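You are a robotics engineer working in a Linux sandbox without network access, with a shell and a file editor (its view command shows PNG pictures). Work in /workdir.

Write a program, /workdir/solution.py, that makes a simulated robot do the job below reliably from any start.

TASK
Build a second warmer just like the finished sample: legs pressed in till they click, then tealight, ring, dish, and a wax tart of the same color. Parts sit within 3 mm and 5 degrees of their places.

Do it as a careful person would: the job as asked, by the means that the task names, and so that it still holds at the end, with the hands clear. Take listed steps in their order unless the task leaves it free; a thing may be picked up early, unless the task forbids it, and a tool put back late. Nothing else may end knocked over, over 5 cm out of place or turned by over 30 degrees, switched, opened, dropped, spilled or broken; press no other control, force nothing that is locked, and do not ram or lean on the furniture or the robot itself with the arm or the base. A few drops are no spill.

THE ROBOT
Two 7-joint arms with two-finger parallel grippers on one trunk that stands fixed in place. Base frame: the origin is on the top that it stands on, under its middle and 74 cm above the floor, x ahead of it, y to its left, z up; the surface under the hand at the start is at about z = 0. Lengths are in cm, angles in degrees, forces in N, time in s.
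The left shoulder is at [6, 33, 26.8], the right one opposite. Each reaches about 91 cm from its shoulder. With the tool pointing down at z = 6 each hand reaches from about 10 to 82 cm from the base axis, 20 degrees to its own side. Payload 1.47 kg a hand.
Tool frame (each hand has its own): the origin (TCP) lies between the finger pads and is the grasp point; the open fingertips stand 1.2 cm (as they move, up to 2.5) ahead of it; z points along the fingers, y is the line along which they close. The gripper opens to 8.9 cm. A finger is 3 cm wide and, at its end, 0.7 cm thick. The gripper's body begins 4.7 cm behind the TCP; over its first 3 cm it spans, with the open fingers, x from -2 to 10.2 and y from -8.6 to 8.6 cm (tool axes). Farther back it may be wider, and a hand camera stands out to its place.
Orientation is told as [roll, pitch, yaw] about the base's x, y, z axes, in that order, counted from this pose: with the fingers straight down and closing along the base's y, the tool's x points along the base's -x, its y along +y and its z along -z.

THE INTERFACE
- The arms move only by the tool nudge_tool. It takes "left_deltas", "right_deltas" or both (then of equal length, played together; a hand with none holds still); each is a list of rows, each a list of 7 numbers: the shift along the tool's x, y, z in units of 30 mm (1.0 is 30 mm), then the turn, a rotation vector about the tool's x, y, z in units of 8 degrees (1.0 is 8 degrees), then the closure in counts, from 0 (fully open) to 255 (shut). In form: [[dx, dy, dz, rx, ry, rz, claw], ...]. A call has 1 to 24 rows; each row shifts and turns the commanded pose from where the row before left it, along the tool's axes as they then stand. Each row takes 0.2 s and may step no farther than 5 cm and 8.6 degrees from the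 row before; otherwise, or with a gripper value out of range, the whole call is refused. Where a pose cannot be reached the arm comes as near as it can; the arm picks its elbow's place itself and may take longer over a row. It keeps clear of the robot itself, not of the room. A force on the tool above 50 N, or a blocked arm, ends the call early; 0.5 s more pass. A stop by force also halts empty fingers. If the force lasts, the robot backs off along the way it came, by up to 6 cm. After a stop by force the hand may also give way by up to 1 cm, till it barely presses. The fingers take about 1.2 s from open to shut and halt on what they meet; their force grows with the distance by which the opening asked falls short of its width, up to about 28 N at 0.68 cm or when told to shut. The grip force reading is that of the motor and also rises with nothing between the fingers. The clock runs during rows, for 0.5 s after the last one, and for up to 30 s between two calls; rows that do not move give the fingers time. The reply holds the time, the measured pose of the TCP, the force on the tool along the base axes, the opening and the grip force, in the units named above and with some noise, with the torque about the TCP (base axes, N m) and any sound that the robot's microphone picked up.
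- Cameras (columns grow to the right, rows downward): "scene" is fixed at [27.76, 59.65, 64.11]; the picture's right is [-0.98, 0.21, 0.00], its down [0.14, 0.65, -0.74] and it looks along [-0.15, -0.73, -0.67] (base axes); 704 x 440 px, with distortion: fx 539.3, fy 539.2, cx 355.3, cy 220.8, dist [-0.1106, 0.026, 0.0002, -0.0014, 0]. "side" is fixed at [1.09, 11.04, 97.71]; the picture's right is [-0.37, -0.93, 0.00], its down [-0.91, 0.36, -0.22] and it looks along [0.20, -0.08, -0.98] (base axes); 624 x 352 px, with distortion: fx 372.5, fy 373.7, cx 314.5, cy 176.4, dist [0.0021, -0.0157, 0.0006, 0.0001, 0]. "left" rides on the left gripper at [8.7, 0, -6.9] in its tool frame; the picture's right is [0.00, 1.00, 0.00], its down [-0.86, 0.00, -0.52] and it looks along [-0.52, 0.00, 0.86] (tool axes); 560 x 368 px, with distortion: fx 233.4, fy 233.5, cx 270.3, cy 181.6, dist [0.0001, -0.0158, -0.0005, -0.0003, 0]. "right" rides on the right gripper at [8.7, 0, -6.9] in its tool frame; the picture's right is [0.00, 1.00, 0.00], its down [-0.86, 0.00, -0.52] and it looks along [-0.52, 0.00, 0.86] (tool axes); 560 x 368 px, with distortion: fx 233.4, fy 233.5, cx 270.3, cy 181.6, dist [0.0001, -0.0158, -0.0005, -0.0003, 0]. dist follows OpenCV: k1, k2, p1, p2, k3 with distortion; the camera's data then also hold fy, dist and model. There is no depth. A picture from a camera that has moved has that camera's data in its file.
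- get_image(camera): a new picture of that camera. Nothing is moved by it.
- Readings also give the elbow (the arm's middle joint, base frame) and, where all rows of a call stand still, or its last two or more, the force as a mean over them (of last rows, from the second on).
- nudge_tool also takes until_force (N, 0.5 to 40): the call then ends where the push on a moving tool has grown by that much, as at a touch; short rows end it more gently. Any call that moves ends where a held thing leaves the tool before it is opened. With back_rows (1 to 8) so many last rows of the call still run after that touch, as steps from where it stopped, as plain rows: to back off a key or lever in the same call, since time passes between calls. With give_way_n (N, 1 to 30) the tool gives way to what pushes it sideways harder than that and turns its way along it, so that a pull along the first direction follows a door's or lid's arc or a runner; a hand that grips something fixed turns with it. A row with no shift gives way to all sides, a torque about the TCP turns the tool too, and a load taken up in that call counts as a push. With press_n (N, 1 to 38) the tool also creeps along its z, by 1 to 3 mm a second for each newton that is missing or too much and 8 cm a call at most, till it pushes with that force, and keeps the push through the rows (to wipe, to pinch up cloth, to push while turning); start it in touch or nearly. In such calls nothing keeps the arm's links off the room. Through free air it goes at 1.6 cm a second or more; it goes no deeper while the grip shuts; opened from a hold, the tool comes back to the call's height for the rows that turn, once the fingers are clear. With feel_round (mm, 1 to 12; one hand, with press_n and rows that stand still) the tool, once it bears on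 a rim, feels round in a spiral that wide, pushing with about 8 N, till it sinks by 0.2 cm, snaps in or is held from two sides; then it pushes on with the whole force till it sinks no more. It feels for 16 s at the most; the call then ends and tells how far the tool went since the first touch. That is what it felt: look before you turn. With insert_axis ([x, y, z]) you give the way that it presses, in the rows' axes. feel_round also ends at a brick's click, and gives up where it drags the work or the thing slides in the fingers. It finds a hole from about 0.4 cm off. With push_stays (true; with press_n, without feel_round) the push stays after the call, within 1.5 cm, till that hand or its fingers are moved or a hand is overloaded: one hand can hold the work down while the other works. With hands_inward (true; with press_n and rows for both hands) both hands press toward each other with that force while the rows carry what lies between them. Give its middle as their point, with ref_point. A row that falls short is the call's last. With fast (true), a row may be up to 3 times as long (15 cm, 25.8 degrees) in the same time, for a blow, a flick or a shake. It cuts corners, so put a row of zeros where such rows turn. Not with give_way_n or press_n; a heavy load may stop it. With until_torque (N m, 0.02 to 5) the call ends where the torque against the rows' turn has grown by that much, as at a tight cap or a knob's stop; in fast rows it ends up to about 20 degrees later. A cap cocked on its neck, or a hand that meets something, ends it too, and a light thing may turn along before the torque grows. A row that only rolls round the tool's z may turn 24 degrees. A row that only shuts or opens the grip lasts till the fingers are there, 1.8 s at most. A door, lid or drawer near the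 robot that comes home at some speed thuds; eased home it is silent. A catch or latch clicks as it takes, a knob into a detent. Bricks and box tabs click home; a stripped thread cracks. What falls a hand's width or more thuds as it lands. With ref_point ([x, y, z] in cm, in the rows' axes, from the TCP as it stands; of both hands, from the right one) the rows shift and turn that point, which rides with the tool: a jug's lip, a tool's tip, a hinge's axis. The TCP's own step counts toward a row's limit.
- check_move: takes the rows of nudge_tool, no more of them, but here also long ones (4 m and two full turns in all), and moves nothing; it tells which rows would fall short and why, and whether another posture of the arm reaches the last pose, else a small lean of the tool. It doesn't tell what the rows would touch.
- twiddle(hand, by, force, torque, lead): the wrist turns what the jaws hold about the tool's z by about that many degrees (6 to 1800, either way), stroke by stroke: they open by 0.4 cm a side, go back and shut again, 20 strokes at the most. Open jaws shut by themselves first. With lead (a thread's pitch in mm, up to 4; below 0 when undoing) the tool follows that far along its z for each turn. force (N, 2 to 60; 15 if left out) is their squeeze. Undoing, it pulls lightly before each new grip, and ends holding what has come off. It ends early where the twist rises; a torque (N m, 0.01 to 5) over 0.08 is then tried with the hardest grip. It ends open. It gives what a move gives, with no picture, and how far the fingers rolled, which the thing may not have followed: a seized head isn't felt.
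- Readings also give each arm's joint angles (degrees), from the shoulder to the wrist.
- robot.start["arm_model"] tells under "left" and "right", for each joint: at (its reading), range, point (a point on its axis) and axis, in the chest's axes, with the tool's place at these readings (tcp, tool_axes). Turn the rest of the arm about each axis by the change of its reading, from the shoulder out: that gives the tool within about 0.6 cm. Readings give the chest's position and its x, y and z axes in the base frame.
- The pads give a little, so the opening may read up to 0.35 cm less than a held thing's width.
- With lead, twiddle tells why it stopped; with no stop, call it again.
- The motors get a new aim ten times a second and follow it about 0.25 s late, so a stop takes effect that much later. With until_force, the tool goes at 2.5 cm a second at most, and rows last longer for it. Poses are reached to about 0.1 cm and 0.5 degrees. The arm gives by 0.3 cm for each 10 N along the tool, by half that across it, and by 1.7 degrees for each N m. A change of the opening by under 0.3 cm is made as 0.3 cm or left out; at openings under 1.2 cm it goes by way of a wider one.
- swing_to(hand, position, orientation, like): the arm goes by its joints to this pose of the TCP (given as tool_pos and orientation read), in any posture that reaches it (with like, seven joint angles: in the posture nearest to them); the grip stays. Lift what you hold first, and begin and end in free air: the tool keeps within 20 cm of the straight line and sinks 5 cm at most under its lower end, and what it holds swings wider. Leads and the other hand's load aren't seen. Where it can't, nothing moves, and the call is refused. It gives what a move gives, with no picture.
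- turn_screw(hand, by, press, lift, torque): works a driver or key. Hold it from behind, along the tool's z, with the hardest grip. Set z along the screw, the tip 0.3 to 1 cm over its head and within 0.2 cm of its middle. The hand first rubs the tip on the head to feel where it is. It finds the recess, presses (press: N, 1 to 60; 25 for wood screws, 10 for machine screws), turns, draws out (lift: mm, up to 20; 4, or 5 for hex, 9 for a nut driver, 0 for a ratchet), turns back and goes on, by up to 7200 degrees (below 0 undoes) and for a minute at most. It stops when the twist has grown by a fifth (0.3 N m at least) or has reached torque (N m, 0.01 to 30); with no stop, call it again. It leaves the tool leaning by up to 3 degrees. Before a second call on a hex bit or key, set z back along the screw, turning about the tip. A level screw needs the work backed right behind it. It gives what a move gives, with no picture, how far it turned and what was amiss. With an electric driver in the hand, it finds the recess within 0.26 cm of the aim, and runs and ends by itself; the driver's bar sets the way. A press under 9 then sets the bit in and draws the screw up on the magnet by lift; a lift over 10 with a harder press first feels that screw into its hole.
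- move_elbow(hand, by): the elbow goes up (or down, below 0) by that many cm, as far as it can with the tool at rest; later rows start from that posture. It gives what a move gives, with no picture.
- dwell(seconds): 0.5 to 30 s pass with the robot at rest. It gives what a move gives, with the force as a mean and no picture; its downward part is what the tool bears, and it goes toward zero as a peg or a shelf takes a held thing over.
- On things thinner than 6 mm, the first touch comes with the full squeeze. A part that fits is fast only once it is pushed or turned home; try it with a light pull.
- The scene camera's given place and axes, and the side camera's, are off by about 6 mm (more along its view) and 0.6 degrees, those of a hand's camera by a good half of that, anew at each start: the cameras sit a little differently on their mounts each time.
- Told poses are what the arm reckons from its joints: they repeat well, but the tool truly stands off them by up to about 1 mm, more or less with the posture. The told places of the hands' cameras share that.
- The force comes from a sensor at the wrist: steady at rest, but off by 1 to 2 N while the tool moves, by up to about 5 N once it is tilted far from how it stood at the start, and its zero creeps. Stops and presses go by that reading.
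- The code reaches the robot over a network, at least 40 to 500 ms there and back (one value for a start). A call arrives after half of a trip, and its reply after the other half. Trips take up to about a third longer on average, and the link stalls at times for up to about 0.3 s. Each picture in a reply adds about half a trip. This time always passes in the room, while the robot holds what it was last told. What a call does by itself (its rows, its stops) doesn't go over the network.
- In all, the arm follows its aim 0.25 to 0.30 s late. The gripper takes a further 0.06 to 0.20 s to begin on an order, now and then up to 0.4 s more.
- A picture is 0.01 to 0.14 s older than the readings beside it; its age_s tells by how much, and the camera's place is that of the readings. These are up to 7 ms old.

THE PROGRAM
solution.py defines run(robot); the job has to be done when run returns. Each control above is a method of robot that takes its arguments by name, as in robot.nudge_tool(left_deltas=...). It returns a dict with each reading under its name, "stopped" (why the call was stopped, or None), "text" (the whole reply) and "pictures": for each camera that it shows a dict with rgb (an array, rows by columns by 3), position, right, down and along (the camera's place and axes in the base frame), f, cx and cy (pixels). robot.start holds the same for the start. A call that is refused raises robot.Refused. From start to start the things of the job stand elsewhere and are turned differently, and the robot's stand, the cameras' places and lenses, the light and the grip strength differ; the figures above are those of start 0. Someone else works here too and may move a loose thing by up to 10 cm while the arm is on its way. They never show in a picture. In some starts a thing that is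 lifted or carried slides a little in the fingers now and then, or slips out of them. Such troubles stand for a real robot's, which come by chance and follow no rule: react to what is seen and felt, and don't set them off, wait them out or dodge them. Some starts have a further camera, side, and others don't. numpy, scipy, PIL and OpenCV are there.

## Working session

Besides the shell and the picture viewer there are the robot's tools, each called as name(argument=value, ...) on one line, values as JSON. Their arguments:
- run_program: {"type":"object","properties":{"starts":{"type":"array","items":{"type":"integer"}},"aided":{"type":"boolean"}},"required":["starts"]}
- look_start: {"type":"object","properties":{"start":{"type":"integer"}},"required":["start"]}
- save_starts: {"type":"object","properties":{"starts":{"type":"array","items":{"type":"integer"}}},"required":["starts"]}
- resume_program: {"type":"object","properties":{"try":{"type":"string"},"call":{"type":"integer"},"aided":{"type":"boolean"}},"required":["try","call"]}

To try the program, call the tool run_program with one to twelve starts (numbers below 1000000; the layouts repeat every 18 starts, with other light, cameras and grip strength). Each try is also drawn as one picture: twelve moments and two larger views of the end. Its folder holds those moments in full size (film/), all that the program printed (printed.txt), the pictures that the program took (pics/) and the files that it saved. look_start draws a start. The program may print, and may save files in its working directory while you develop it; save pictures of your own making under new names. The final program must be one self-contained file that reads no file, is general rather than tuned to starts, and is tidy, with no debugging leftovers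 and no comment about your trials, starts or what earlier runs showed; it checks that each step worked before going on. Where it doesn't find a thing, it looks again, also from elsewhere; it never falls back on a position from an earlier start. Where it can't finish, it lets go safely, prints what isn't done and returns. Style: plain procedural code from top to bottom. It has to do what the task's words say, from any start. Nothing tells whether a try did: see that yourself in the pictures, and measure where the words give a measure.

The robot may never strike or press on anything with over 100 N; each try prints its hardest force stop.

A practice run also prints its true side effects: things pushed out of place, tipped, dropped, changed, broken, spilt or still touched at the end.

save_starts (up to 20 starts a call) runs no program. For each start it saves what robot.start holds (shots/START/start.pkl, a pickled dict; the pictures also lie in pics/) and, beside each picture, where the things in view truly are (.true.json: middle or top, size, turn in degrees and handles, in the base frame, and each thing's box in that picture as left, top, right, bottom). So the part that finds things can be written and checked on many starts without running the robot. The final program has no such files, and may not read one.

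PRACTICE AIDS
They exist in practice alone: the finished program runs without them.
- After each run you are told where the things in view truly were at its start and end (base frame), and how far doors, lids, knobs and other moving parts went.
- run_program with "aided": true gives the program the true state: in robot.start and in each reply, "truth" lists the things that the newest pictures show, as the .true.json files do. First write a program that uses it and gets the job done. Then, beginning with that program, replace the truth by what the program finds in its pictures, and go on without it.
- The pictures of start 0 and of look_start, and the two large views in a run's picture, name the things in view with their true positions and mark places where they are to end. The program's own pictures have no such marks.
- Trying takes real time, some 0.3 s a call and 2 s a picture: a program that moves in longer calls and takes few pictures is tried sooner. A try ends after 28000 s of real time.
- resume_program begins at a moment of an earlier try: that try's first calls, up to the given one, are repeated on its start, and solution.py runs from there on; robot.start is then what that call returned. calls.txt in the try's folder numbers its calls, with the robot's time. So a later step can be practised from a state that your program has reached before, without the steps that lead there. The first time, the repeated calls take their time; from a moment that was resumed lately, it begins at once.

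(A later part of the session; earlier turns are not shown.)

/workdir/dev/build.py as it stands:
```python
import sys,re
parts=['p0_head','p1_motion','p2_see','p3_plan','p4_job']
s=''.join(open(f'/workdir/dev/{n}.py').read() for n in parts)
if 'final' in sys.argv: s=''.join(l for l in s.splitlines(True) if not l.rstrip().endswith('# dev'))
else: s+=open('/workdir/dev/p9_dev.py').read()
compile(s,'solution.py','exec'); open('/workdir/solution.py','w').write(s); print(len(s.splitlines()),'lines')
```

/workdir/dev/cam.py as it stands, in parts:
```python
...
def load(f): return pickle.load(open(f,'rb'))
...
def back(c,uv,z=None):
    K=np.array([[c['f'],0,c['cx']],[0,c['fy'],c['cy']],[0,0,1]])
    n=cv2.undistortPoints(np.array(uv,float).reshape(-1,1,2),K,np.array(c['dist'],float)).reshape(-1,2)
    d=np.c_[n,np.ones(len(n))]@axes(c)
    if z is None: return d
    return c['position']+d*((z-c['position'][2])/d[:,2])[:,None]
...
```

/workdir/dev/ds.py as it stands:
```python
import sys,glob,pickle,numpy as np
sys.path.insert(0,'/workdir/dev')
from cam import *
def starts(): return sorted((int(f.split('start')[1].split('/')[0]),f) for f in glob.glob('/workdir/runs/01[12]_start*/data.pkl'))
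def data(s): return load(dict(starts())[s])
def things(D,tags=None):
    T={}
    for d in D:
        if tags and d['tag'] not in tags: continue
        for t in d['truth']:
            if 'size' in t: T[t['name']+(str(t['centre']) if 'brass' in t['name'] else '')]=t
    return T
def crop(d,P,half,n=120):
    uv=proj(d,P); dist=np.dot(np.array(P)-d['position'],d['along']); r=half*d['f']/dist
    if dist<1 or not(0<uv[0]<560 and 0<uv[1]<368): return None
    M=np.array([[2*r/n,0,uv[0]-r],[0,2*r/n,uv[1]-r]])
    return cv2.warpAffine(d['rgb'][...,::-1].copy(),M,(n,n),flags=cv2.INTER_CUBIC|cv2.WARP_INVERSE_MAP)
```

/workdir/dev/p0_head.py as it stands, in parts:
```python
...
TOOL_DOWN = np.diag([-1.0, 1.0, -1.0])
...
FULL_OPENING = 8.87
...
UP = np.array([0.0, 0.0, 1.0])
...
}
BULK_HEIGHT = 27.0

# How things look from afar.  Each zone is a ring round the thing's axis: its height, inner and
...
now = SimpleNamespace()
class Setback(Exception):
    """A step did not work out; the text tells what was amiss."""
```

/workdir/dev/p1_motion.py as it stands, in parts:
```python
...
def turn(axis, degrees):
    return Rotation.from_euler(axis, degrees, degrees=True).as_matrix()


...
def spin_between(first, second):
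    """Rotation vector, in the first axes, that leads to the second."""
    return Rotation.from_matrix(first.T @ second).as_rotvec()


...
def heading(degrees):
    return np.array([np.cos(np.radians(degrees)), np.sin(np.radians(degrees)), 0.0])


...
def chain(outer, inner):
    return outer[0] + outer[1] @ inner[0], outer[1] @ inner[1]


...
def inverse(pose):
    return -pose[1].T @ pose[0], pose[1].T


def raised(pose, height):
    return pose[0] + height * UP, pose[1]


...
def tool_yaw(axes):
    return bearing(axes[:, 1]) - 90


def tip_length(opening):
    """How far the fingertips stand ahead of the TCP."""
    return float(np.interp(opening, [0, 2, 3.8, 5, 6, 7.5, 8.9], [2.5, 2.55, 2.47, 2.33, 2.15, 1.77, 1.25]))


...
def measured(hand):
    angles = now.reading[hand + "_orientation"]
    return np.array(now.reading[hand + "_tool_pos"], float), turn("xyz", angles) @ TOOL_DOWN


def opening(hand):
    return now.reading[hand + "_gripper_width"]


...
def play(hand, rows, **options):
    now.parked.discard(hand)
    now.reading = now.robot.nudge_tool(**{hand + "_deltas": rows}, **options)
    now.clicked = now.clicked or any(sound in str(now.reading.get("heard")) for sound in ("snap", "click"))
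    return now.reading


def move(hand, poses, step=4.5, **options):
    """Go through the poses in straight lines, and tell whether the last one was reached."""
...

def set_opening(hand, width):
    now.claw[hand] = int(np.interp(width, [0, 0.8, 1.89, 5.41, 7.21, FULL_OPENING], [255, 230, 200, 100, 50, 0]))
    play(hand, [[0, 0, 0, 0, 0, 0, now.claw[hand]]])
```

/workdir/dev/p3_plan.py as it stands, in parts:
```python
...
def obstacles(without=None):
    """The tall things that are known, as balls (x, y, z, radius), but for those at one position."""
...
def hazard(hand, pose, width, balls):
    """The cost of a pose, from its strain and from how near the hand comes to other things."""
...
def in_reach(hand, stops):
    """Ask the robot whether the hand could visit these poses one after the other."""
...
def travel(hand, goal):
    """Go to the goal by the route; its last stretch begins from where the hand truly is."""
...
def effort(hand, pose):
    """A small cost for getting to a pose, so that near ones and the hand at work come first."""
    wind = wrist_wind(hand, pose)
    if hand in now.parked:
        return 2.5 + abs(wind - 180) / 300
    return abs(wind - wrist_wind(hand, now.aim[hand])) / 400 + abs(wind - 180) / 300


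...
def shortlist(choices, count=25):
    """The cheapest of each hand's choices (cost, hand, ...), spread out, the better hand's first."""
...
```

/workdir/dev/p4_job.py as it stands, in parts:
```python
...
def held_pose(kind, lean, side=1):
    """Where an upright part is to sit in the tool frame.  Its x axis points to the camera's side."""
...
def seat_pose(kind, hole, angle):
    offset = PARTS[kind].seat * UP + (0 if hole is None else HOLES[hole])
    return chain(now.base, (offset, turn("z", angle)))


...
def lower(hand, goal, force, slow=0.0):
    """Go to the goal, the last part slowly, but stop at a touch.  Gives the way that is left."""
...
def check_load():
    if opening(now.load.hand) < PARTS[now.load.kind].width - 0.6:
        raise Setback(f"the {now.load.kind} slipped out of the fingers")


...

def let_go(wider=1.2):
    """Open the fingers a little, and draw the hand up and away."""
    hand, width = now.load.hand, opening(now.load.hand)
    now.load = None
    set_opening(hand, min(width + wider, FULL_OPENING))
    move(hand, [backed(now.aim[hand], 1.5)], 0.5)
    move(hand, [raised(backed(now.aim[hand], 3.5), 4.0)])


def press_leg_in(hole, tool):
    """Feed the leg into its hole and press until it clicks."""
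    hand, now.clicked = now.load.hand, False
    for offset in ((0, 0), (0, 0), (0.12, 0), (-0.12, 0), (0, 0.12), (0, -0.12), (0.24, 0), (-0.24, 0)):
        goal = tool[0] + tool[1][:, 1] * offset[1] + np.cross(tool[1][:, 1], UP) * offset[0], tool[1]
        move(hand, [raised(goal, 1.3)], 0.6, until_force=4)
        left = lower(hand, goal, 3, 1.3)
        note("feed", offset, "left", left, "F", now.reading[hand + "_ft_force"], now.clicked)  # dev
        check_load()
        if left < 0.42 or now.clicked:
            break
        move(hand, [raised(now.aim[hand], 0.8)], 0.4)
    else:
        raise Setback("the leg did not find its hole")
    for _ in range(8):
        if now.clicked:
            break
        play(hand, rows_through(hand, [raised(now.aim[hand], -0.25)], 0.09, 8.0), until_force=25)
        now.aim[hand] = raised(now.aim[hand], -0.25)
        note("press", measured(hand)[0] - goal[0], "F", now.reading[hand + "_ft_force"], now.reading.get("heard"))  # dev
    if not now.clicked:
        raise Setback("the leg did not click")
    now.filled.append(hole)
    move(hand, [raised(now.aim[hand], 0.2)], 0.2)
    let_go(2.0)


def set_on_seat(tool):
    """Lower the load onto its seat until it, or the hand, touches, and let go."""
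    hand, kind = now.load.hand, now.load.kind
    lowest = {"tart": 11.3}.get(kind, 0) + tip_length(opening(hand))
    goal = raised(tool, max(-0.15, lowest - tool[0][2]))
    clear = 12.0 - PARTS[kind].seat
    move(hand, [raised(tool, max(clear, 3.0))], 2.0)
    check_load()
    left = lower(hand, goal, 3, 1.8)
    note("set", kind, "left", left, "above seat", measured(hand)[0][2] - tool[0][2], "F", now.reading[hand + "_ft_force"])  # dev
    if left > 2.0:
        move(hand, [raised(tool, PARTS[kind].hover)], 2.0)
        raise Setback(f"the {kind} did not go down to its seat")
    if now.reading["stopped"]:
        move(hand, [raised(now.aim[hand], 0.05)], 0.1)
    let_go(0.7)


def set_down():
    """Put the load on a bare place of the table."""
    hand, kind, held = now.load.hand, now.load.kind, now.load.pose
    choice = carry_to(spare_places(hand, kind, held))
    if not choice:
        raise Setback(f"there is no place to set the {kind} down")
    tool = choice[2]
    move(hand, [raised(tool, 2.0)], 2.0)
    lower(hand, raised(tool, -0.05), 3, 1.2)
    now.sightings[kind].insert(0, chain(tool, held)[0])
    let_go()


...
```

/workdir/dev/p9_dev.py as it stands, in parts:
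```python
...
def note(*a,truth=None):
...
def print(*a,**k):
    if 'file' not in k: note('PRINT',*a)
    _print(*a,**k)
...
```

run_program(starts=[1,2], aided=true)

```text
start 1: the program ran to its end; ended at 587 s after 438 calls; force stops 0; side effects: none; picture: runs/016_start1/film.png
truly, at the start (base frame, cm): warmer base middle [18.3, 2.1, 1.2], turned -124.0 degrees; tall tealight middle [32.1, 29.4, 1.1], turned -25.0 degrees; warmer ring middle [18.7, -15.7, 1.4], turned 92.0 degrees; warmer dish middle [21.6, -31.1, 1.3], turned -26.0 degrees; pink wax tart middle [11.8, 22.4, 0.9], turned 76.0 degrees; brass leg middle [40.3, 18.3, 5.9], turned -115.0 degrees; brass leg middle [38.2, 13.8, 5.9], turned -115.0 degrees; brass leg middle [36.0, 9.3, 5.9], turned -115.0 degrees; sample warmer middle [45.0, -2.0, 7.7], turned -90.0 degrees; carousel turntable middle [73.0, -12.0, 10.3], turned 90.0 degrees; leg block middle [38.2, 13.8, 1.0], turned -115.0 degrees; leaflet middle [55.6, -40.0, 13.3], turned 90.0 degrees; green wax tart middle [34.0, -27.0, 0.9], turned -90.0 degrees; teal party t-shirt middle [76.4, 33.0, 0.2], its own corners (two of the hem, then the upper outer ends) [[99.5, 49.7, 0.2], [99.5, 16.4, 0.2], [64.9, 7.8, 0.3], [64.9, 58.2, 0.3]], the middle of its top edge [56.1, 33.0, 0.2], 100% lying open
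truly, at the end (base frame, cm): warmer base middle [12.7, 9.5, 1.2], turned -120.0 degrees; tall tealight middle [12.7, 9.5, 2.7], turned -114.0 degrees; warmer ring middle [12.6, 9.6, 10.0], turned 0.0 degrees; warmer dish middle [12.6, 9.6, 10.1], turned -68.0 degrees; pink wax tart middle [12.6, 9.7, 10.2], turned 148.0 degrees; brass leg middle [9.6, 7.7, 6.3], turned -140.0 degrees; brass leg middle [12.7, 13.1, 6.3], turned -101.0 degrees; brass leg middle [15.8, 7.8, 6.3], turned -99.0 degrees
Trying again: the fingers did not get round the dish.
Trying again: the left arm was stopped: stopped in row 7 (left hand): the held thing left the tool; the commanded pose is now the measured one.
The warmer is built.

start 2: the program ran to its end; ended at 373 s after 245 calls; force stops 0; side effects: wm leg3 is still touched; picture: runs/016_start2/film.png
truly, at the start (base frame, cm): warmer base middle [16.4, 3.3, 1.2], turned -58.0 degrees; tall tealight middle [22.6, 36.2, 1.1], turned 14.0 degrees; warmer ring middle [37.1, -13.1, 0.4], turned -82.0 degrees; warmer dish middle [8.4, -15.3, 1.3], turned 156.0 degrees; pink wax tart middle [29.3, 20.9, 0.9], turned -52.0 degrees; brass leg middle [40.9, 23.6, 5.9], turned -87.0 degrees; brass leg middle [41.1, 18.6, 5.9], turned -87.0 degrees; brass leg middle [41.4, 13.6, 5.9], turned -87.0 degrees; leg block middle [41.1, 18.6, 1.0], turned -87.0 degrees; sample warmer middle [45.0, 3.0, 7.7], turned -90.0 degrees; green wax tart middle [34.0, -22.0, 0.9], turned -90.0 degrees; ring rest middle [26.5, -12.0, 0.5], turned -90.0 degrees; teal party t-shirt middle [76.4, 38.0, 0.2], its own corners (two of the hem, then the upper outer ends) [[99.5, 54.7, 0.2], [99.5, 21.4, 0.2], [64.9, 12.8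, 0.3], [64.9, 63.2, 0.3]], the middle of its top edge [56.1, 38.0, 0.2], 100% lying open; leaflet middle [55.6, -35.0, 13.3], turned 90.0 degrees; carousel turntable middle [73.0, -7.0, 10.3], turned 90.0 degrees
truly, at the end (base frame, cm): warmer base middle [16.2, 3.3, 1.2], turned -59.0 degrees; tall tealight middle [22.6, 36.2, 1.1], turned 14.0 degrees; warmer ring middle [37.1, -13.1, 0.4], turned -82.0 degrees; warmer dish middle [8.4, -15.3, 1.3], turned 156.0 degrees; pink wax tart middle [29.3, 20.9, 0.9], turned -52.0 degrees; brass leg middle [13.0, 5.1, 6.3], turned -88.0 degrees; brass leg middle [16.3, -0.3, 6.3], turned -72.0 degrees; brass leg middle [20.0, -62.1, 30.4], turned 110.0 degrees
Trying again: the leg did not click.
Trying again: the leg did not click.
Trying again: the leg did not click.
Trying again: the leg did not click.
Trying again: the leg did not click.
Trying again: the leg did not click.
Not finished: the leg could not be put in its place.
```

```bash
cd /workdir; cat runs/016_start1/log.txt | cut -c1-200 | sed 's/ tilt 0 yaw.*//'
```

```text
54 #7 survey [44.80 -2.20 0.00] [-0.06 0.41] {'base': [[18.7, 1.7, 0.0]], 'ring': [[18.7, -15.7, 0.0]], 'dish': [[21.7, -31.0, 0.0]], 'tealight': [[32.2, 29.3, 0.0]], 'tart': [[12.1, 22.4, 0.0]], 'leg
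64 #8 work 0.00 [18.13 1.89 0.07] 0.04  | err [-0.17 -0.21 0.07]
64 #8 find work 0.88 [18.23 1.79 0.33] 86.66  | err [-0.07 -0.31 0.33]
82 #12 calibrate left 0.90 [-0.21 -0.16 0.41 -0.00 0.00 -0.00] [18.28 1.94 0.00]  | err [-0.02 -0.16 0.00]
111 #16 calibrate right 0.29 [0.34 -0.57 -0.37 -0.00 -0.00 -0.00] [18.01 2.33 0.00]  | err [5.31 -7.17 0.00]
117 #17 work 0.04 [18.18 2.14 -0.00] 85.30  | err [5.48 -7.36 -0.00]
117 #17 find work 0.94 [12.41 9.13 -0.18] -29.10  | err [-0.29 -0.37 -0.18]
136 #21 calibrate right 0.92 [0.11 -0.46 -0.29 -0.01 -0.00 0.00] [12.65 9.51 0.00]  | err [-0.05 0.01 0.00]
140 #22 recognize leg 0.94 [35.93 9.34 1.30]  | err [-0.07 0.04 -0.00]
140 #22 grip leg right cost 0.16 yaw -120.00 lean 0.00 direct True 
146 #23 pregrasp leg 0.94 [35.97 9.28 1.30]  | err [-0.03 -0.02 0.00]
158 #24 load leg 0.84 [0.02 0.09 0.10] [-1.12 -0.23 -0.00] in tool [0.07 -0.05 7.54] [15.82 7.89 5.34]  | err [-0.08 -0.01 0.14]
158 #24 work 0.91 [12.66 9.49 -0.04] -29.18  | err [-0.04 -0.01 -0.04]
163 #24 feed (0, 0) left 0.26 F [-0.1, 0.0, 0.5] False 
164 #24 press [-0.00 0.10 0.26] F [0.2, -1.4, 5.6] None 
166 #24 press [0.04 0.15 0.23] F [-0.5, -2.5, 10.6] None 
167 #24 press [-0.07 0.09 0.03] F [-2.9, -8.9, 17.8] snap 
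175 #25 recognize leg 0.77 [40.28 18.37 1.30]  | err [-0.02 0.07 -0.00]
175 #25 grip leg right cost 0.06 yaw -120.00 lean 0.00 direct True 
179 #26 pregrasp leg 0.83 [40.28 18.34 1.30]  | err [-0.02 0.04 0.00]
192 #27 load leg 0.84 [-0.05 -0.01 0.03] [-0.68 -0.03 -0.00] in tool [-0.00 -0.00 7.70] [9.43 7.60 5.16]  | err [-0.07 0.00 -0.04] tilt 1 yaw 65
192 #27 work 0.97 [12.67 9.50 -0.01] -29.46  | err [-0.03 -0.00 -0.01]
198 #27 feed (0, 0) left 0.12 F [-0.2, 0.2, -0.2] False 
200 #27 press [-0.03 0.05 0.10] F [-0.5, -3.0, 6.9] None 
201 #27 press [0.08 0.19 0.07] F [0.5, -5.5, 16.1] None 
202 #27 press [0.19 0.28 -0.01] F [2.5, -5.0, 17.8] None 
203 #27 press [0.08 0.12 -0.24] F [-1.3, -11.9, 23.7] snap 
213 #28 recognize leg 0.94 [38.10 13.83 1.30]  | err [-0.10 0.03 -0.00]
213 #28 grip leg right cost 0.08 yaw -135.00 lean 0.00 direct True 
217 #29 pregrasp leg 0.94 [38.12 13.82 1.30]  | err [-0.08 0.02 0.00]
230 #30 load leg 0.82 [-0.03 0.05 0.12] [0.03 -0.17 -0.00] in tool [0.02 -0.07 7.63] [12.63 13.18 5.34]  | err [-0.07 0.08 0.04]
230 #30 work 0.87 [12.64 9.57 0.04] -29.86  | err [-0.06 0.07 0.04]
235 #30 feed (0, 0) left 0.52 F [0.3, -0.3, -0.6] False 
241 #30 feed (0, 0) left 0.18 F [0.2, -0.2, 0.4] False 
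242 #30 press [0.01 0.11 0.14] F [-0.2, -1.7, 5.0] None 
244 #30 press [0.01 0.12 0.13] F [-0.3, -2.4, 9.3] None 
245 #30 press [-0.04 0.19 0.02] F [0.0, -3.1, 13.7] snap 
254 #31 recognize tealight 0.82 [32.01 29.37 0.00]  | err [-0.09 -0.03 -0.05]
254 #31 grip tealight right cost 1.44 yaw -120.00 lean 0.00 direct True 
258 #32 pregrasp tealight 0.71 [32.01 29.44 0.00]  | err [-0.09 0.04 -0.05]
271 #33 load tealight 0.58 [-0.10 -0.02 -0.01] [0.00 0.00 0.00] in tool [-0.58 0.03 3.49] [12.56 9.53 13.24]  | err [-0.04 0.03 -0.01]
271 #33 work 0.94 [12.65 9.55 0.02] -29.68  | err [-0.05 0.05 0.02]
281 #33 set tealight left 0.05 above seat -0.10 F [0.2, 0.0, 0.2] 
290 #34 work 0.89 [12.68 9.55 0.00] -29.73  | err [-0.02 0.05 0.00]
290 #34 seated tealight 0.64 [-0.01 0.07 -0.07] [-0.04 1.06 -0.00] [12.68 9.63 1.59]  | err [-0.02 0.13 -0.06]
294 #35 recognize ring 0.92 [18.70 -15.71 1.02]  | err [-0.00 -0.01 0.02]
294 #35 grip ring right cost 1.67 yaw -87.78 lean 0.15 direct True 
299 #36 pregrasp ring 0.85 [18.67 -15.74 0.97]  | err [-0.03 -0.04 -0.03]
312 #37 load ring 0.82 [-0.10 0.06 0.04] [0.02 0.37 0.19] in tool [-0.08 -3.29 2.55] [12.52 9.59 19.15]  | err [-0.08 -0.01 -0.05]
312 #37 work 0.93 [12.66 9.53 -0.01] -29.71  | err [-0.04 0.03 -0.01]
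320 #37 set ring left 0.18 above seat 0.03 F [0.7, 0.2, 0.2] 
328 #38 work 0.62 [12.67 9.56 0.01] -29.61  | err [-0.03 0.06 0.01]
328 #38 seated ring 0.68 [0.00 -0.07 -0.01] [-0.21 -0.31 -0.06] [12.68 9.49 9.60]  | err [-0.02 -0.01 -0.00]
333 #39 recognize dish 0.94 [21.55 -31.06 0.00]  | err [-0.05 0.04 0.00]
338 #39 grip dish left cost 3.61 yaw -165.00 lean 0.00 direct True 
348 #40 pregrasp dish 0.88 [21.71 -31.06 0.00]  | err [0.11 0.04 0.00]
367 #40 PRINT Trying again: the fingers did not get round the dish. 
373 #41 recognize dish 0.90 [21.67 -31.16 0.00]  | err [0.07 -0.06 0.00]
373 #41 grip dish left cost 2.45 yaw -135.00 lean 15.00 direct True 
378 #42 pregrasp dish 0.89 [21.63 -31.18 0.00]  | err [0.03 -0.08 0.00]
390 #42 PRINT Trying again: the left arm was stopped: stopped in row 7 (left hand): the held thing left the tool; the commanded pose is now the measured one. 
408 #43 recognize dish 0.11 [73.98 -71.12 0.00]  | err [47.68 -51.62 0.00]
408 #43 recognize dish 0.07 [70.75 -68.50 0.00]  | err [44.45 -49.00 0.00]
408 #43 recognize dish 0.07 [61.29 -58.56 0.00]  | err [34.99 -39.06 0.00]
410 #44 recognize dish 0.17 [74.54 -71.12 0.00]  | err [48.24 -51.62 0.00]
410 #44 recognize dish 0.17 [74.11 -62.54 0.00]  | err [47.81 -43.04 0.00]
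410 #44 recognize dish 0.18 [61.48 -59.05 0.00]  | err [35.18 -39.55 0.00]
463 #52 survey [45.10 -2.20 0.00] [0.00 0.35] {'base': [[13.0, 9.5, 0.0]], 'ring': [[49.6, -82.0, 0.0]], 'dish': [[26.5, -19.3, 0.0]], 'tealight': [[73.3, -73.6, 0.0]], 'tart': [[11.8, 22.4, 0.0]], 'l
472 #53 recognize dish 0.90 [26.35 -19.69 0.00]  | err [0.05 -0.19 0.00]
472 #53 grip dish left cost 0.25 yaw -240.00 lean 0.00 direct True 
476 #54 pregrasp dish 0.93 [26.36 -19.73 0.00]  | err [0.06 -0.23 0.00]
489 #55 load dish 0.67 [-0.14 -0.18 0.03] [0.00 0.00 0.00] in tool [-0.51 0.14 3.75] [12.59 9.39 17.34]  | err [0.19 -0.21 0.04]
489 #55 work 0.73 [12.66 9.38 -0.09] -28.86  | err [-0.04 -0.12 -0.09]
496 #55 set dish left 0.31 above seat 0.16 F [-0.2, 0.4, 1.3] 
504 #56 work 0.91 [12.68 9.47 -0.04] -29.14  | err [-0.02 -0.03 -0.04]
504 #56 seated dish 0.97 [-0.09 0.08 -0.07] [-0.13 0.31 -0.00] [12.58 9.55 8.69]  | err [-0.02 -0.05 -0.11]
507 #57 recognize tart 0.76 [11.79 22.27 0.00]  | err [-0.01 -0.13 -0.05]
515 #57 grip tart right cost 15.61 yaw -195.00 lean 30.00 direct False 
525 #58 pregrasp tart 0.69 [11.79 22.44 0.00]  | err [-0.01 0.04 -0.05]
551 #59 recognize tart 0.83 [21.96 0.13 0.00]  | err [-0.04 0.03 -0.05]
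551 #59 grip tart right cost 0.04 yaw -120.00 lean 0.00 direct True 
554 #60 pregrasp tart 0.87 [21.96 0.15 0.00]  | err [-0.04 0.05 -0.05]
566 #61 load tart 0.83 [-0.16 -0.12 -0.09] [0.00 0.00 0.00] in tool [-0.16 -0.09 3.31] [12.51 9.32 16.16]  | err [-0.09 -0.08 -0.09]
566 #61 work 0.69 [12.54 9.54 -0.15] -31.95  | err [-0.16 0.04 -0.15]
572 #61 set tart left 0.12 above seat 1.48 F [0.6, -0.9, -0.3] 
578 #62 work 0.75 [12.56 9.57 -0.16] -32.03  | err [-0.14 0.07 -0.16]
578 #62 seated tart 0.84 [0.03 -0.06 -0.05] [-2.25 -1.69 0.00] [12.58 9.50 9.08]  | err [-0.02 -0.20 -0.27]
578 #62 PRINT The warmer is built. 
587 #62 cpu 25.77 
```

```bash
cd /workdir; cat runs/016_start2/log.txt | cut -c1-200 | sed 's/ tilt 0 yaw.*//' | head -64
```

```text
58 #7 survey [44.80 3.20 0.00] [-0.03 0.39] {'base': [[16.9, 3.8, 0.0]], 'ring': [[37.0, -13.0, 0.0]], 'dish': [[9.1, -15.1, 0.0]], 'tealight': [[22.6, 36.2, 0.0]], 'tart': [[29.2, 20.9, 0.0]], 'leg':
69 #8 work 0.05 [16.71 3.52 -0.16] 0.23  | err [0.31 0.22 -0.16]
69 #8 find work 0.92 [16.59 3.69 -0.60] 31.90  | err [0.19 0.39 -0.60]
92 #12 calibrate left 0.90 [0.20 -0.04 -0.60 -0.01 0.00 0.00] [16.39 3.29 0.00]  | err [-0.01 -0.01 0.00]
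124 #16 calibrate right 0.93 [-0.00 0.32 -0.72 -0.00 0.01 -0.00] [16.37 3.42 0.00]  | err [-0.03 0.12 0.00]
129 #17 recognize leg 0.74 [40.90 23.71 1.30]  | err [-0.00 0.11 -0.00]
129 #17 grip leg right cost 1.42 yaw -105.00 lean 0.00 direct True 
137 #18 pregrasp leg 0.90 [40.93 23.71 1.30]  | err [0.03 0.11 0.00]
151 #19 load leg 0.87 [0.01 0.08 0.11] [-0.87 -0.27 0.01] in tool [0.11 -0.01 7.65] [13.12 5.31 5.35]  | err [0.02 0.21 0.15]
151 #19 work 0.91 [16.32 3.46 -0.06] 32.52  | err [-0.08 0.16 -0.06]
158 #19 feed (0, 0) left 0.29 F [0.2, -0.2, 0.1] False 
160 #19 press [-0.03 0.02 0.29] F [0.1, -0.5, 5.4] None 
161 #19 press [-0.03 0.08 0.29] F [0.1, -2.6, 10.4] None 
162 #19 press [-0.03 0.18 0.25] F [0.1, -2.7, 14.7] None 
164 #19 press [-0.07 0.35 0.15] F [-0.8, -1.6, 19.2] None 
165 #19 press [-0.09 0.47 0.13] F [-1.7, -2.1, 24.6] None 
166 #19 press [-0.06 0.55 -0.16] F [-1.1, -1.6, 23.6] None 
168 #19 press [-0.07 0.59 -0.32] F [-1.3, -1.7, 25.1] None 
169 #19 press [-0.11 0.26 -0.86] F [-0.4, -4.5, 20.7] snap 
180 #20 recognize leg 0.94 [41.13 18.70 1.30]  | err [0.03 0.10 -0.00]
180 #20 grip leg right cost 0.31 yaw -105.00 lean 0.00 direct True 
185 #21 pregrasp leg 0.91 [41.15 18.71 1.30]  | err [0.05 0.11 0.00]
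199 #22 load leg 0.83 [-0.05 -0.06 -0.06] [0.20 0.41 -0.00] in tool [-0.06 -0.03 7.78] [16.40 -0.23 5.07]  | err [0.00 0.07 -0.03]
199 #22 work 0.91 [16.13 3.37 -0.03] 31.49  | err [-0.07 0.07 -0.03]
206 #22 feed (0, 0) left 0.13 F [0.1, -0.4, -0.7] False 
207 #22 press [-0.04 0.02 0.11] F [-0.1, -2.2, 5.6] None 
209 #22 press [0.00 0.17 0.11] F [-0.5, -3.6, 12.7] None 
210 #22 press [0.03 0.26 0.06] F [-0.5, -3.3, 17.0] None 
212 #22 press [0.02 0.14 -0.24] F [0.1, -7.0, 17.9] snap 
221 #23 recognize leg 0.89 [41.36 13.69 1.30]  | err [-0.04 0.09 -0.00]
221 #23 grip leg right cost 0.74 yaw -75.00 lean 0.00 direct True 
226 #24 pregrasp leg 0.93 [41.36 13.73 1.30]  | err [-0.04 0.13 0.00]
241 #25 load leg 0.83 [-0.34 -0.13 -0.39] [-0.73 0.27 -0.00] in tool [-0.40 -0.08 8.11] [18.89 5.17 4.79]  | err [-0.21 -0.03 -0.31]
241 #25 work 0.82 [16.24 3.39 0.01] 31.36  | err [0.04 0.09 0.01]
247 #25 feed (0, 0) left 0.34 F [0.0, -1.0, 0.4] False 
249 #25 press [0.03 0.05 0.34] F [-1.3, -2.6, 6.2] None 
250 #25 press [0.08 0.12 0.33] F [-0.5, -4.5, 12.3] None 
251 #25 press [0.25 0.32 0.23] F [0.5, -4.4, 17.8] None 
253 #25 press [0.38 0.39 0.16] F [1.0, -5.0, 22.2] None 
254 #25 press [0.45 0.53 0.04] F [3.4, -5.8, 24.4] None 
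256 #25 press [0.43 0.49 -0.20] F [2.5, -4.8, 24.2] None 
257 #25 press [0.49 0.52 -0.39] F [3.3, -4.6, 24.8] None 
258 #25 press [0.41 0.49 -0.70] F [2.9, -4.4, 23.2] None 
258 #25 PRINT Trying again: the leg did not click. 
263 #26 load leg 0.77 [-0.34 -0.44 0.58] [-0.21 0.12 0.00] in tool [-0.95 -0.04 7.52] [19.02 4.84 5.79]  | err [-0.48 -0.36 -0.71] tilt 4 yaw 61
263 #26 work 0.92 [16.21 3.45 -0.01] 31.62  | err [0.01 0.15 -0.01]
270 #26 feed (0, 0) left 0.04 F [-0.3, -0.3, -0.5] False 
271 #26 press [0.01 0.02 0.01] F [-0.7, -2.9, 6.2] None 
272 #26 press [0.10 0.14 -0.02] F [0.2, -3.8, 11.1] None 
274 #26 press [0.22 0.23 -0.12] F [1.8, -3.3, 13.4] None 
275 #26 press [0.27 0.35 -0.15] F [2.4, -4.3, 19.9] None 
276 #26 press [0.41 0.48 -0.27] F [4.0, -3.2, 21.1] None 
278 #26 press [0.47 0.58 -0.36] F [4.5, -2.4, 24.0] None 
279 #26 press [0.50 0.62 -0.50] F [5.7, -1.7, 24.8] None 
280 #26 press [0.55 0.66 -0.77] F [6.2, -0.7, 24.7] None 
280 #26 PRINT Trying again: the leg did not click. 
283 #27 load leg 0.37 [-0.24 -0.15 0.12] [1.14 0.29 0.00] in tool [-1.22 -0.11 7.40] [19.00 5.17 5.30]  | err [-0.80 -0.53 -1.20] tilt 13 yaw 61
283 #27 work 0.91 [16.21 3.47 -0.02] 31.69  | err [0.01 0.17 -0.02]
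290 #27 feed (0, 0) left 0.06 F [-0.2, -0.3, -0.3] False 
291 #27 press [-0.01 0.01 -0.20] F [-0.5, -0.3, -0.4] None 
292 #27 press [0.01 0.09 -0.43] F [-0.2, -0.3, -0.5] None 
294 #27 press [0.00 0.04 -0.71] F [-0.1, -0.3, -0.5] None 
295 #27 press [0.03 0.09 -0.79] F [0.0, -0.4, 2.8] None 
296 #27 press [0.06 0.15 -0.80] F [1.3, -2.0, 8.5] None 
```

```bash
cd /workdir; awk '$1>340 && $1<394' runs/016_start1/moves.txt | cut -c1-260; echo; awk '$1>228 && $1<242' runs/016_start1/moves.txt | cut -c1-260
```

```text
344.7 left 24 {} [24.06, -23.51, 15.05] [-0.3, 0.0, -162.1] F [0.4, -0.1, 0.3] w 7.39  
346.4 left 2 {} [22.06, -30.91, 14.8] [-0.2, 0.2, -164.9] F [0.7, 0.3, 0.4] w 7.39  
347.9 left 1 {} [22.12, -31.03, 11.64] [0.2, 0.1, -164.9] F [-0.2, 0.0, 1.4] w 7.39  
348.9 left 3 {'until_force': 6} [22.09, -30.93, 11.33] [-0.1, 0.1, -164.9] F [0.3, 0.0, 0.3] w 7.39  
349.7 left 12 {'until_force': 4} [22.09, -30.94, 11.33] [-0.1, 0.1, -164.9] F [0.1, 0.2, 0.5] w 7.39  
355.1 left 24 {'until_force': 4} [22.09, -30.93, 11.33] [-0.1, 0.1, -164.9] F [0.1, 0.2, 0.6] w 7.39  
360.6 left 24 {'until_force': 4} [22.09, -30.94, 11.33] [-0.1, 0.1, -164.9] F [0.1, 0.3, 0.4] w 7.39  
366.0 left 24 {'until_force': 4} [22.09, -30.94, 11.33] [-0.1, 0.1, -164.9] F [0.2, 0.6, 0.6] w 7.39  
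367.4 left 4 {'until_force': 4} [22.09, -30.94, 11.33] [-0.1, 0.1, -164.9] F [-0.3, 0.1, 0.6] w 7.39  
368.4 left 1 {} [22.09, -30.93, 11.33] [-0.1, 0.1, -164.9] F [-0.1, 0.3, 0.4] w 8.19  
369.8 left 4 {} [22.05, -30.88, 16.3] [0.1, 0.0, -164.9] F [0.1, 0.2, 0.4] w 8.19  
371.8 left 5 {} [23.43, -29.19, 14.5] [0.0, -0.2, -135.0] F [0.1, 0.0, 0.7] w 8.19  
372.8 left 1 {} [23.43, -29.18, 13.25] [0.0, -0.2, -135.2] F [0.1, 0.2, 0.9] w 8.19  
374.9 left 1 {} [23.45, -29.16, 13.22] [0.0, -0.2, -135.2] F [-0.1, 0.2, 0.7] w 7.39  
376.2 left 3 {} [23.02, -29.86, 15.13] [0.1, -15.3, -135.3] F [-0.2, 0.2, 0.8] w 7.39  
377.8 left 1 {} [23.05, -29.92, 11.01] [-0.1, -15.1, -134.7] F [0.3, 0.4, 0.3] w 7.39  
381.4 left 3 {'until_force': 6} [22.11, -30.67, 6.02] [-0.1, -15.1, -134.6] F [0.0, 0.2, 0.5] w 7.39  
383.1 left 4 {'until_force': 4} [21.71, -31.07, 4.28] [-0.1, -15.1, -135.1] F [0.1, 0.6, 0.7] w 7.39  
385.1 left 7 {'until_force': 4} [21.54, -31.21, 3.65] [-0.1, -15.1, -135.1] F [0.5, 0.2, 0.6] w 7.39  
387.1 left 1 {} [21.57, -31.2, 3.67] [0.1, -14.8, -135.1] F [-0.3, -0.1, 1.0] w 5.89  
388.3 left 3 {} [21.6, -31.19, 6.69] [0.1, -14.7, -135.1] F [0.4, 0.2, -0.2] w 5.89  
390.4 left 13 {} [25.07, -14.19, 12.87] [0.5, -15.0, -166.0] F [0.3, -0.1, 0.5] w 1.6  stopped in row 7 (left hand): the held thing left the tool; the commanded pose is now the measured one
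391.8 left 1 {} [25.07, -14.2, 12.82] [0.4, -14.9, -166.0] F [0.2, -0.1, 0.3] w 3.23  
393.2 left 4 {} [25.09, -14.16, 17.9] [0.4, -14.9, -166.0] F [0.0, 0.1, 0.3] w 3.23  

228.7 right 9 {} [12.63, 13.09, 20.71] [-0.3, -0.2, -119.3] F [0.1, 0.0, -0.8] w 1.15  
229.9 right 2 {} [12.65, 13.12, 12.97] [0.1, 0.2, -119.3] F [0.3, -0.1, -1.0] w 1.15  
231.0 right 1 {} [12.82, 13.17, 12.87] [0.0, -0.6, -119.4] F [0.0, -0.3, -1.0] w 1.15  
232.5 right 4 {'until_force': 4} [12.67, 13.18, 10.69] [0.1, 0.1, -119.7] F [0.0, -0.5, -1.0] w 1.15  
235.3 right 14 {'until_force': 3} [12.66, 13.17, 9.89] [0.1, 0.1, -119.7] F [0.3, -0.3, -0.6] w 1.15  stopped in row 11 (right hand): the force on the tool changed by as much as was asked; the commanded pose now lies on the row's line, as far along as the tool
236.5 right 3 {} [12.66, 13.16, 10.79] [0.1, 0.1, -119.7] F [0.1, 0.1, -0.9] w 1.15  
237.3 right 1 {'until_force': 4} [12.7, 13.18, 10.74] [0.1, -0.6, -119.7] F [0.0, -0.1, -0.7] w 1.15  
241.1 right 14 {'until_force': 3} [12.72, 13.23, 9.53] [0.0, -0.6, -119.7] F [0.2, -0.2, 0.4] w 1.15  stopped in row 14 (right hand): the force on the tool changed by as much as was asked; the commanded pose now lies on the row's line, as far along as the tool
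```

View /workdir/runs/016_start1/film.png

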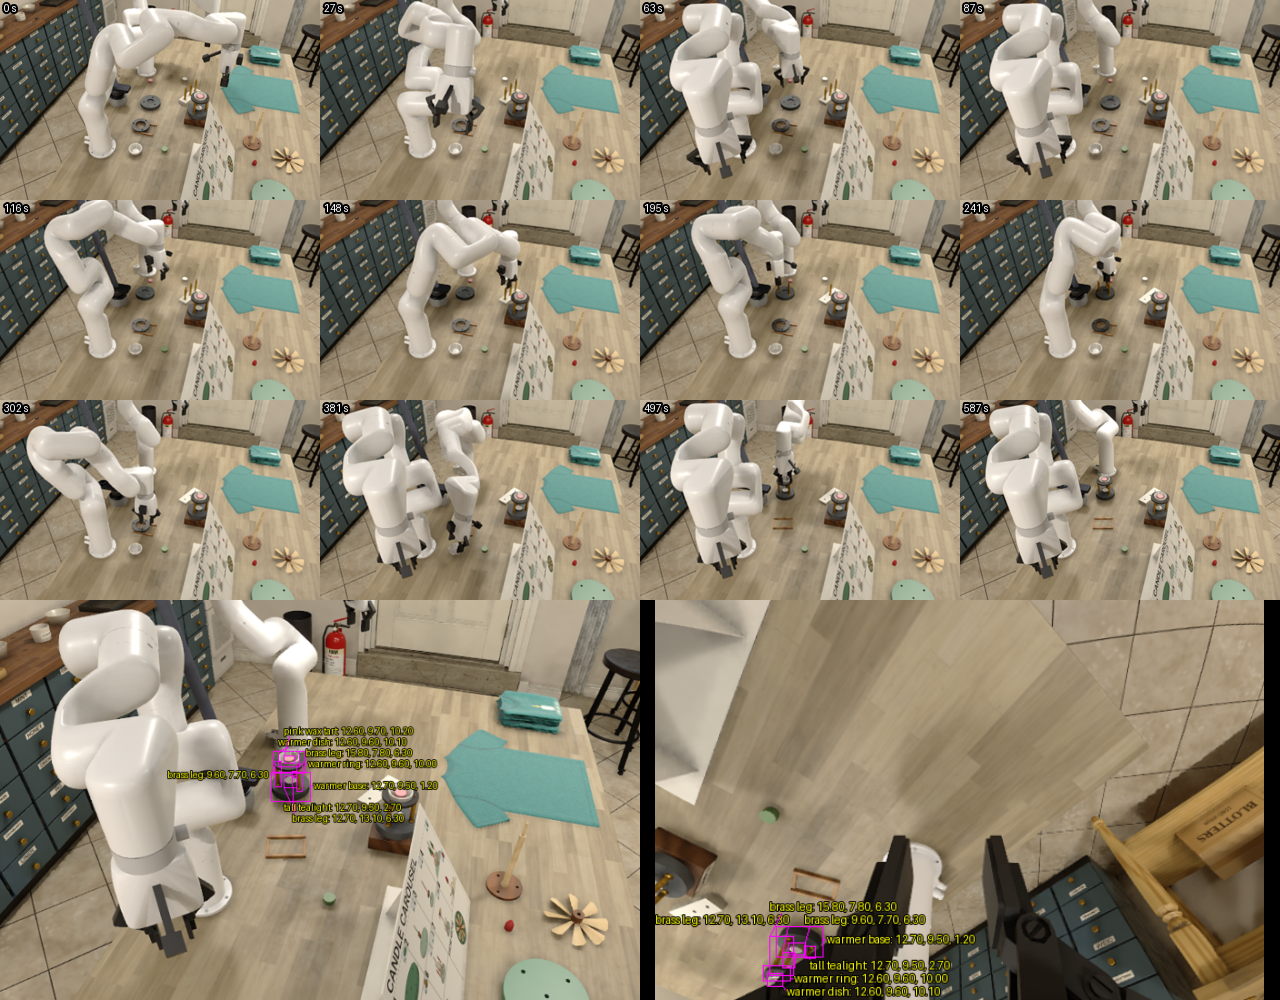

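```bash
cd /workdir; python3 - <<'E'
p='dev/p4_job.py'; s=open(p).read()
a=s.index('def press_leg_in'); b=s.index('def set_on_seat')
s=s[:a]+'''def feed_leg(tool):
    """Lower the leg into its hole; where it meets the rim, try again, and then a little to each side."""
    hand = now.load.hand
    for radius, way in [(0, 0), (0, 0)] + [(radius, way) for radius in (0.13, 0.26) for way in (0, 180, 90, 270)]:
        goal = tool[0] + radius * heading(tool_yaw(tool[1]) + way), tool[1]
        move(hand, [raised(goal, 1.3)], 0.6, until_force=4)
        left = lower(hand, raised(goal, -0.3), 3, 1.6) - 0.3
        note("feed", radius, way, "left", left, "F", now.reading[hand + "_ft_force"], now.clicked)  # dev
        check_load()
        if not now.reading["stopped"]:
            raise Setback("the leg met nothing at its hole")
        if left < 0.45 or now.clicked:
            return
        move(hand, [raised(now.aim[hand], 0.8)], 0.4)
    raise Setback("the leg did not find its hole")


def press(hand, deepest):
    """Press straight down until there is a click, then ease off.  The arm bends aside under the
    load, so each step steers it back."""
    start, at_rest = measured(hand), np.array(now.reading[hand + "_ft_force"])
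    shift, twist = np.zeros(3), np.zeros(3)
    for _ in range(25):
        (position, axes), force = measured(hand), now.reading[hand + "_ft_force"] - at_rest
        note("press", position - start[0], "F", force, np.degrees(spin_between(start[1], axes)), now.reading.get("heard"))  # dev
        if now.clicked or force[2] > 42 or start[0][2] - position[2] > deepest:
            break
        step = np.r_[(start[0] - position + 0.015 * force)[:2], -0.17]
        swing = 0.7 * spin_between(axes, start[1])
        nudge(hand, step, swing)
        shift, twist = shift + step, twist + swing
    nudge(hand, (measured(hand)[0] - start[0]) * UP - shift, -twist)
    note("eased", measured(hand)[0] - start[0], "F", now.reading[hand + "_ft_force"] - at_rest)  # dev


def press_on_shoulder(hole):
    """Take a leg that stands in its hole by its pin, and press it home with the fingertips."""
    held = np.array([0, 0, LEG_SHOULDER + 0.45 + tip_length(0.6)]), turn("z", 180) @ TOOL_DOWN
    choices = []
    for hand, angle in product(now.calibrated, range(0, 360, 15)):
        tool = chain(seat_pose("leg", hole, angle), inverse(held))
        choices.append((hazard(hand, tool, 3.2, obstacles(without=tool[0])) + effort(hand, tool), hand, tool))
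    for _, hand, tool in shortlist(choices):
        if in_reach(hand, [raised(tool, 3.0), raised(tool, -1.5)]):
            set_opening(hand, 3.2)
            travel(hand, raised(tool, 3.0))
            lower(hand, tool, 3)
            set_opening(hand, 0)
            note("pin", opening(hand))  # dev
            if opening(hand) > 0.25:
                press(hand, 1.0)
            let_go(hand, 2.6)
            return


def press_leg_in(hole, tool):
    hand, now.clicked = now.load.hand, False
    feed_leg(tool)
    press(hand, 0.45)
    let_go(hand, 2.0)
    now.filled.append(hole)
    for _ in range(3):
        if not now.clicked:
            press_on_shoulder(hole)
    if not now.clicked:
        raise Setback("the leg did not click")


'''+s[b:]
s=s.replace('''def let_go(wider=1.2):
    """Open the fingers a little, and draw the hand up and away."""
    hand, width = now.load.hand, opening(now.load.hand)
    now.load = None
    set_opening(hand, min(width + wider, FULL_OPENING))
''','''def let_go(hand, wider):
    """Open the fingers a little, and draw the hand up and away."""
    now.load = None
    set_opening(hand, min(opening(hand) + wider, FULL_OPENING))
''')
s=s.replace("    let_go(0.7)\n","    let_go(hand, 0.7)\n").replace("    let_go()\n","    let_go(hand, 1.2)\n")
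open(p,'w').write(s)

p='dev/p1_motion.py'; s=open(p).read()
s=s.replace('''def set_opening''','''def nudge(hand, shift, twist):
    """One short step from wherever the hand is told to be: a shift by the base axes, a turn by its own."""
    row = np.r_[measured(hand)[1].T @ shift / 3, np.degrees(twist) / 8]
    play(hand, [[float(value) for value in row] + [now.claw[hand]]])
    now.aim[hand] = measured(hand)


def set_opening''')
open(p,'w').write(s)
p='dev/p0_head.py'; s=open(p).read()
s=s.replace("BULK_HEIGHT = 27.0\n","LEG_SHOULDER = 7.9\nBULK_HEIGHT = 27.0\n")
open(p,'w').write(s)
E
python3 - <<'E'
import sys; sys.path.insert(0,'/workdir/dev')
from lab import *
print(held_pose('leg',0)); print(turn("z", 180) @ TOOL_DOWN)
E
python3 dev/build.py
```

```text
(array([0.  , 0.  , 7.73]), array([[ 1., -0.,  0.],
       [-0., -1.,  0.],
       [ 0.,  0., -1.]]))
[[ 1. -0.  0.]
 [-0. -1.  0.]
 [ 0.  0. -1.]]
1248 lines
```

run_program(starts=[0,2], aided=true)

```text
start 0: the program ran to its end; ended at 395 s after 281 calls; force stops 0; side effects: none; picture: runs/017_start0/film.png
truly, at the start (base frame, cm): warmer base middle [24.7, -0.1, 1.2], turned -92.0 degrees; tall tealight middle [10.3, 1.0, 1.1], turned -114.0 degrees; warmer ring middle [31.0, -15.9, 0.4], turned 140.0 degrees; warmer dish middle [19.8, -37.2, 1.3], turned -32.0 degrees; pink wax tart middle [18.0, 19.6, 0.9], turned -168.0 degrees; brass leg middle [42.2, 18.3, 5.9], turned -115.0 degrees; brass leg middle [40.2, 13.8, 5.9], turned -115.0 degrees; brass leg middle [38.1, 9.3, 5.9], turned -115.0 degrees; sample warmer middle [40.0, -2.0, 7.7], turned -90.0 degrees; leg block middle [40.2, 13.8, 1.0], turned -115.0 degrees; ring rest middle [21.5, -17.0, 0.5], turned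 -90.0 degrees; green wax tart middle [29.0, -27.0, 0.9], turned -90.0 degrees; carousel turntable middle [68.0, -12.0, 10.3], turned 90.0 degrees; leaflet middle [50.6, -40.0, 13.3], turned 90.0 degrees
truly, at the end (base frame, cm): warmer base middle [24.7, -0.1, 1.2], turned -92.0 degrees; tall tealight middle [24.8, 0.0, 2.7], turned -29.0 degrees; warmer ring middle [31.0, -15.9, 0.4], turned 140.0 degrees; warmer dish middle [19.8, -37.2, 1.3], turned -32.0 degrees; pink wax tart middle [18.0, 19.6, 0.9], turned -168.0 degrees; brass leg middle [22.8, -3.1, 6.3], turned -133.0 degrees; brass leg middle [28.3, -0.2, 6.3], turned 8.0 degrees; brass leg middle [23.0, 3.1, 6.3], turned -146.0 degrees
Trying again: the fingers did not get round the ring.
Trying again: the fingers did not get round the ring.
Trying again: the fingers did not get round the ring.
Trying again: the fingers did not get round the ring.
Trying again: the fingers did not get round the ring.
Trying again: the fingers did not get round the ring.
Not finished: the ring could not be put in its place.

start 2: the program ran to its end; ended at 484 s after 339 calls; force stops 0; side effects: none; picture: runs/017_start2/film.png
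truly, at the start (base frame, cm): warmer base middle [16.4, 3.3, 1.2], turned -58.0 degrees; tall tealight middle [22.6, 36.2, 1.1], turned 14.0 degrees; warmer ring middle [37.1, -13.1, 0.4], turned -82.0 degrees; warmer dish middle [8.4, -15.3, 1.3], turned 156.0 degrees; pink wax tart middle [29.3, 20.9, 0.9], turned -52.0 degrees; brass leg middle [40.9, 23.6, 5.9], turned -87.0 degrees; brass leg middle [41.1, 18.6, 5.9], turned -87.0 degrees; brass leg middle [41.4, 13.6, 5.9], turned -87.0 degrees; leg block middle [41.1, 18.6, 1.0], turned -87.0 degrees; sample warmer middle [45.0, 3.0, 7.7], turned -90.0 degrees; green wax tart middle [34.0, -22.0, 0.9], turned -90.0 degrees; ring rest middle [26.5, -12.0, 0.5], turned -90.0 degrees; teal party t-shirt middle [76.4, 38.0, 0.2], its own corners (two of the hem, then the upper outer ends) [[99.5, 54.7, 0.2], [99.5, 21.4, 0.2], [64.9, 12.8, 0.3], [64.9, 63.2, 0.3]], the middle of its top edge [56.1, 38.0, 0.2], 100% lying open; leaflet middle [55.6, -35.0, 13.3], turned 90.0 degrees; carousel turntable middle [73.0, -7.0, 10.3], turned 90.0 degrees
truly, at the end (base frame, cm): warmer base middle [16.4, 3.3, 1.2], turned -58.0 degrees; tall tealight middle [16.3, 3.3, 2.7], turned -104.0 degrees; warmer ring middle [16.4, 3.3, 10.0], turned -58.0 degrees; warmer dish middle [16.5, 3.3, 10.1], turned 38.0 degrees; pink wax tart middle [16.6, 3.2, 10.2], turned -94.0 degrees; brass leg middle [13.2, 5.0, 6.3], turned -86.0 degrees; brass leg middle [16.5, -0.3, 6.3], turned -70.0 degrees; brass leg middle [19.4, 5.2, 6.3], turned -161.0 degrees
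The warmer is built.
```

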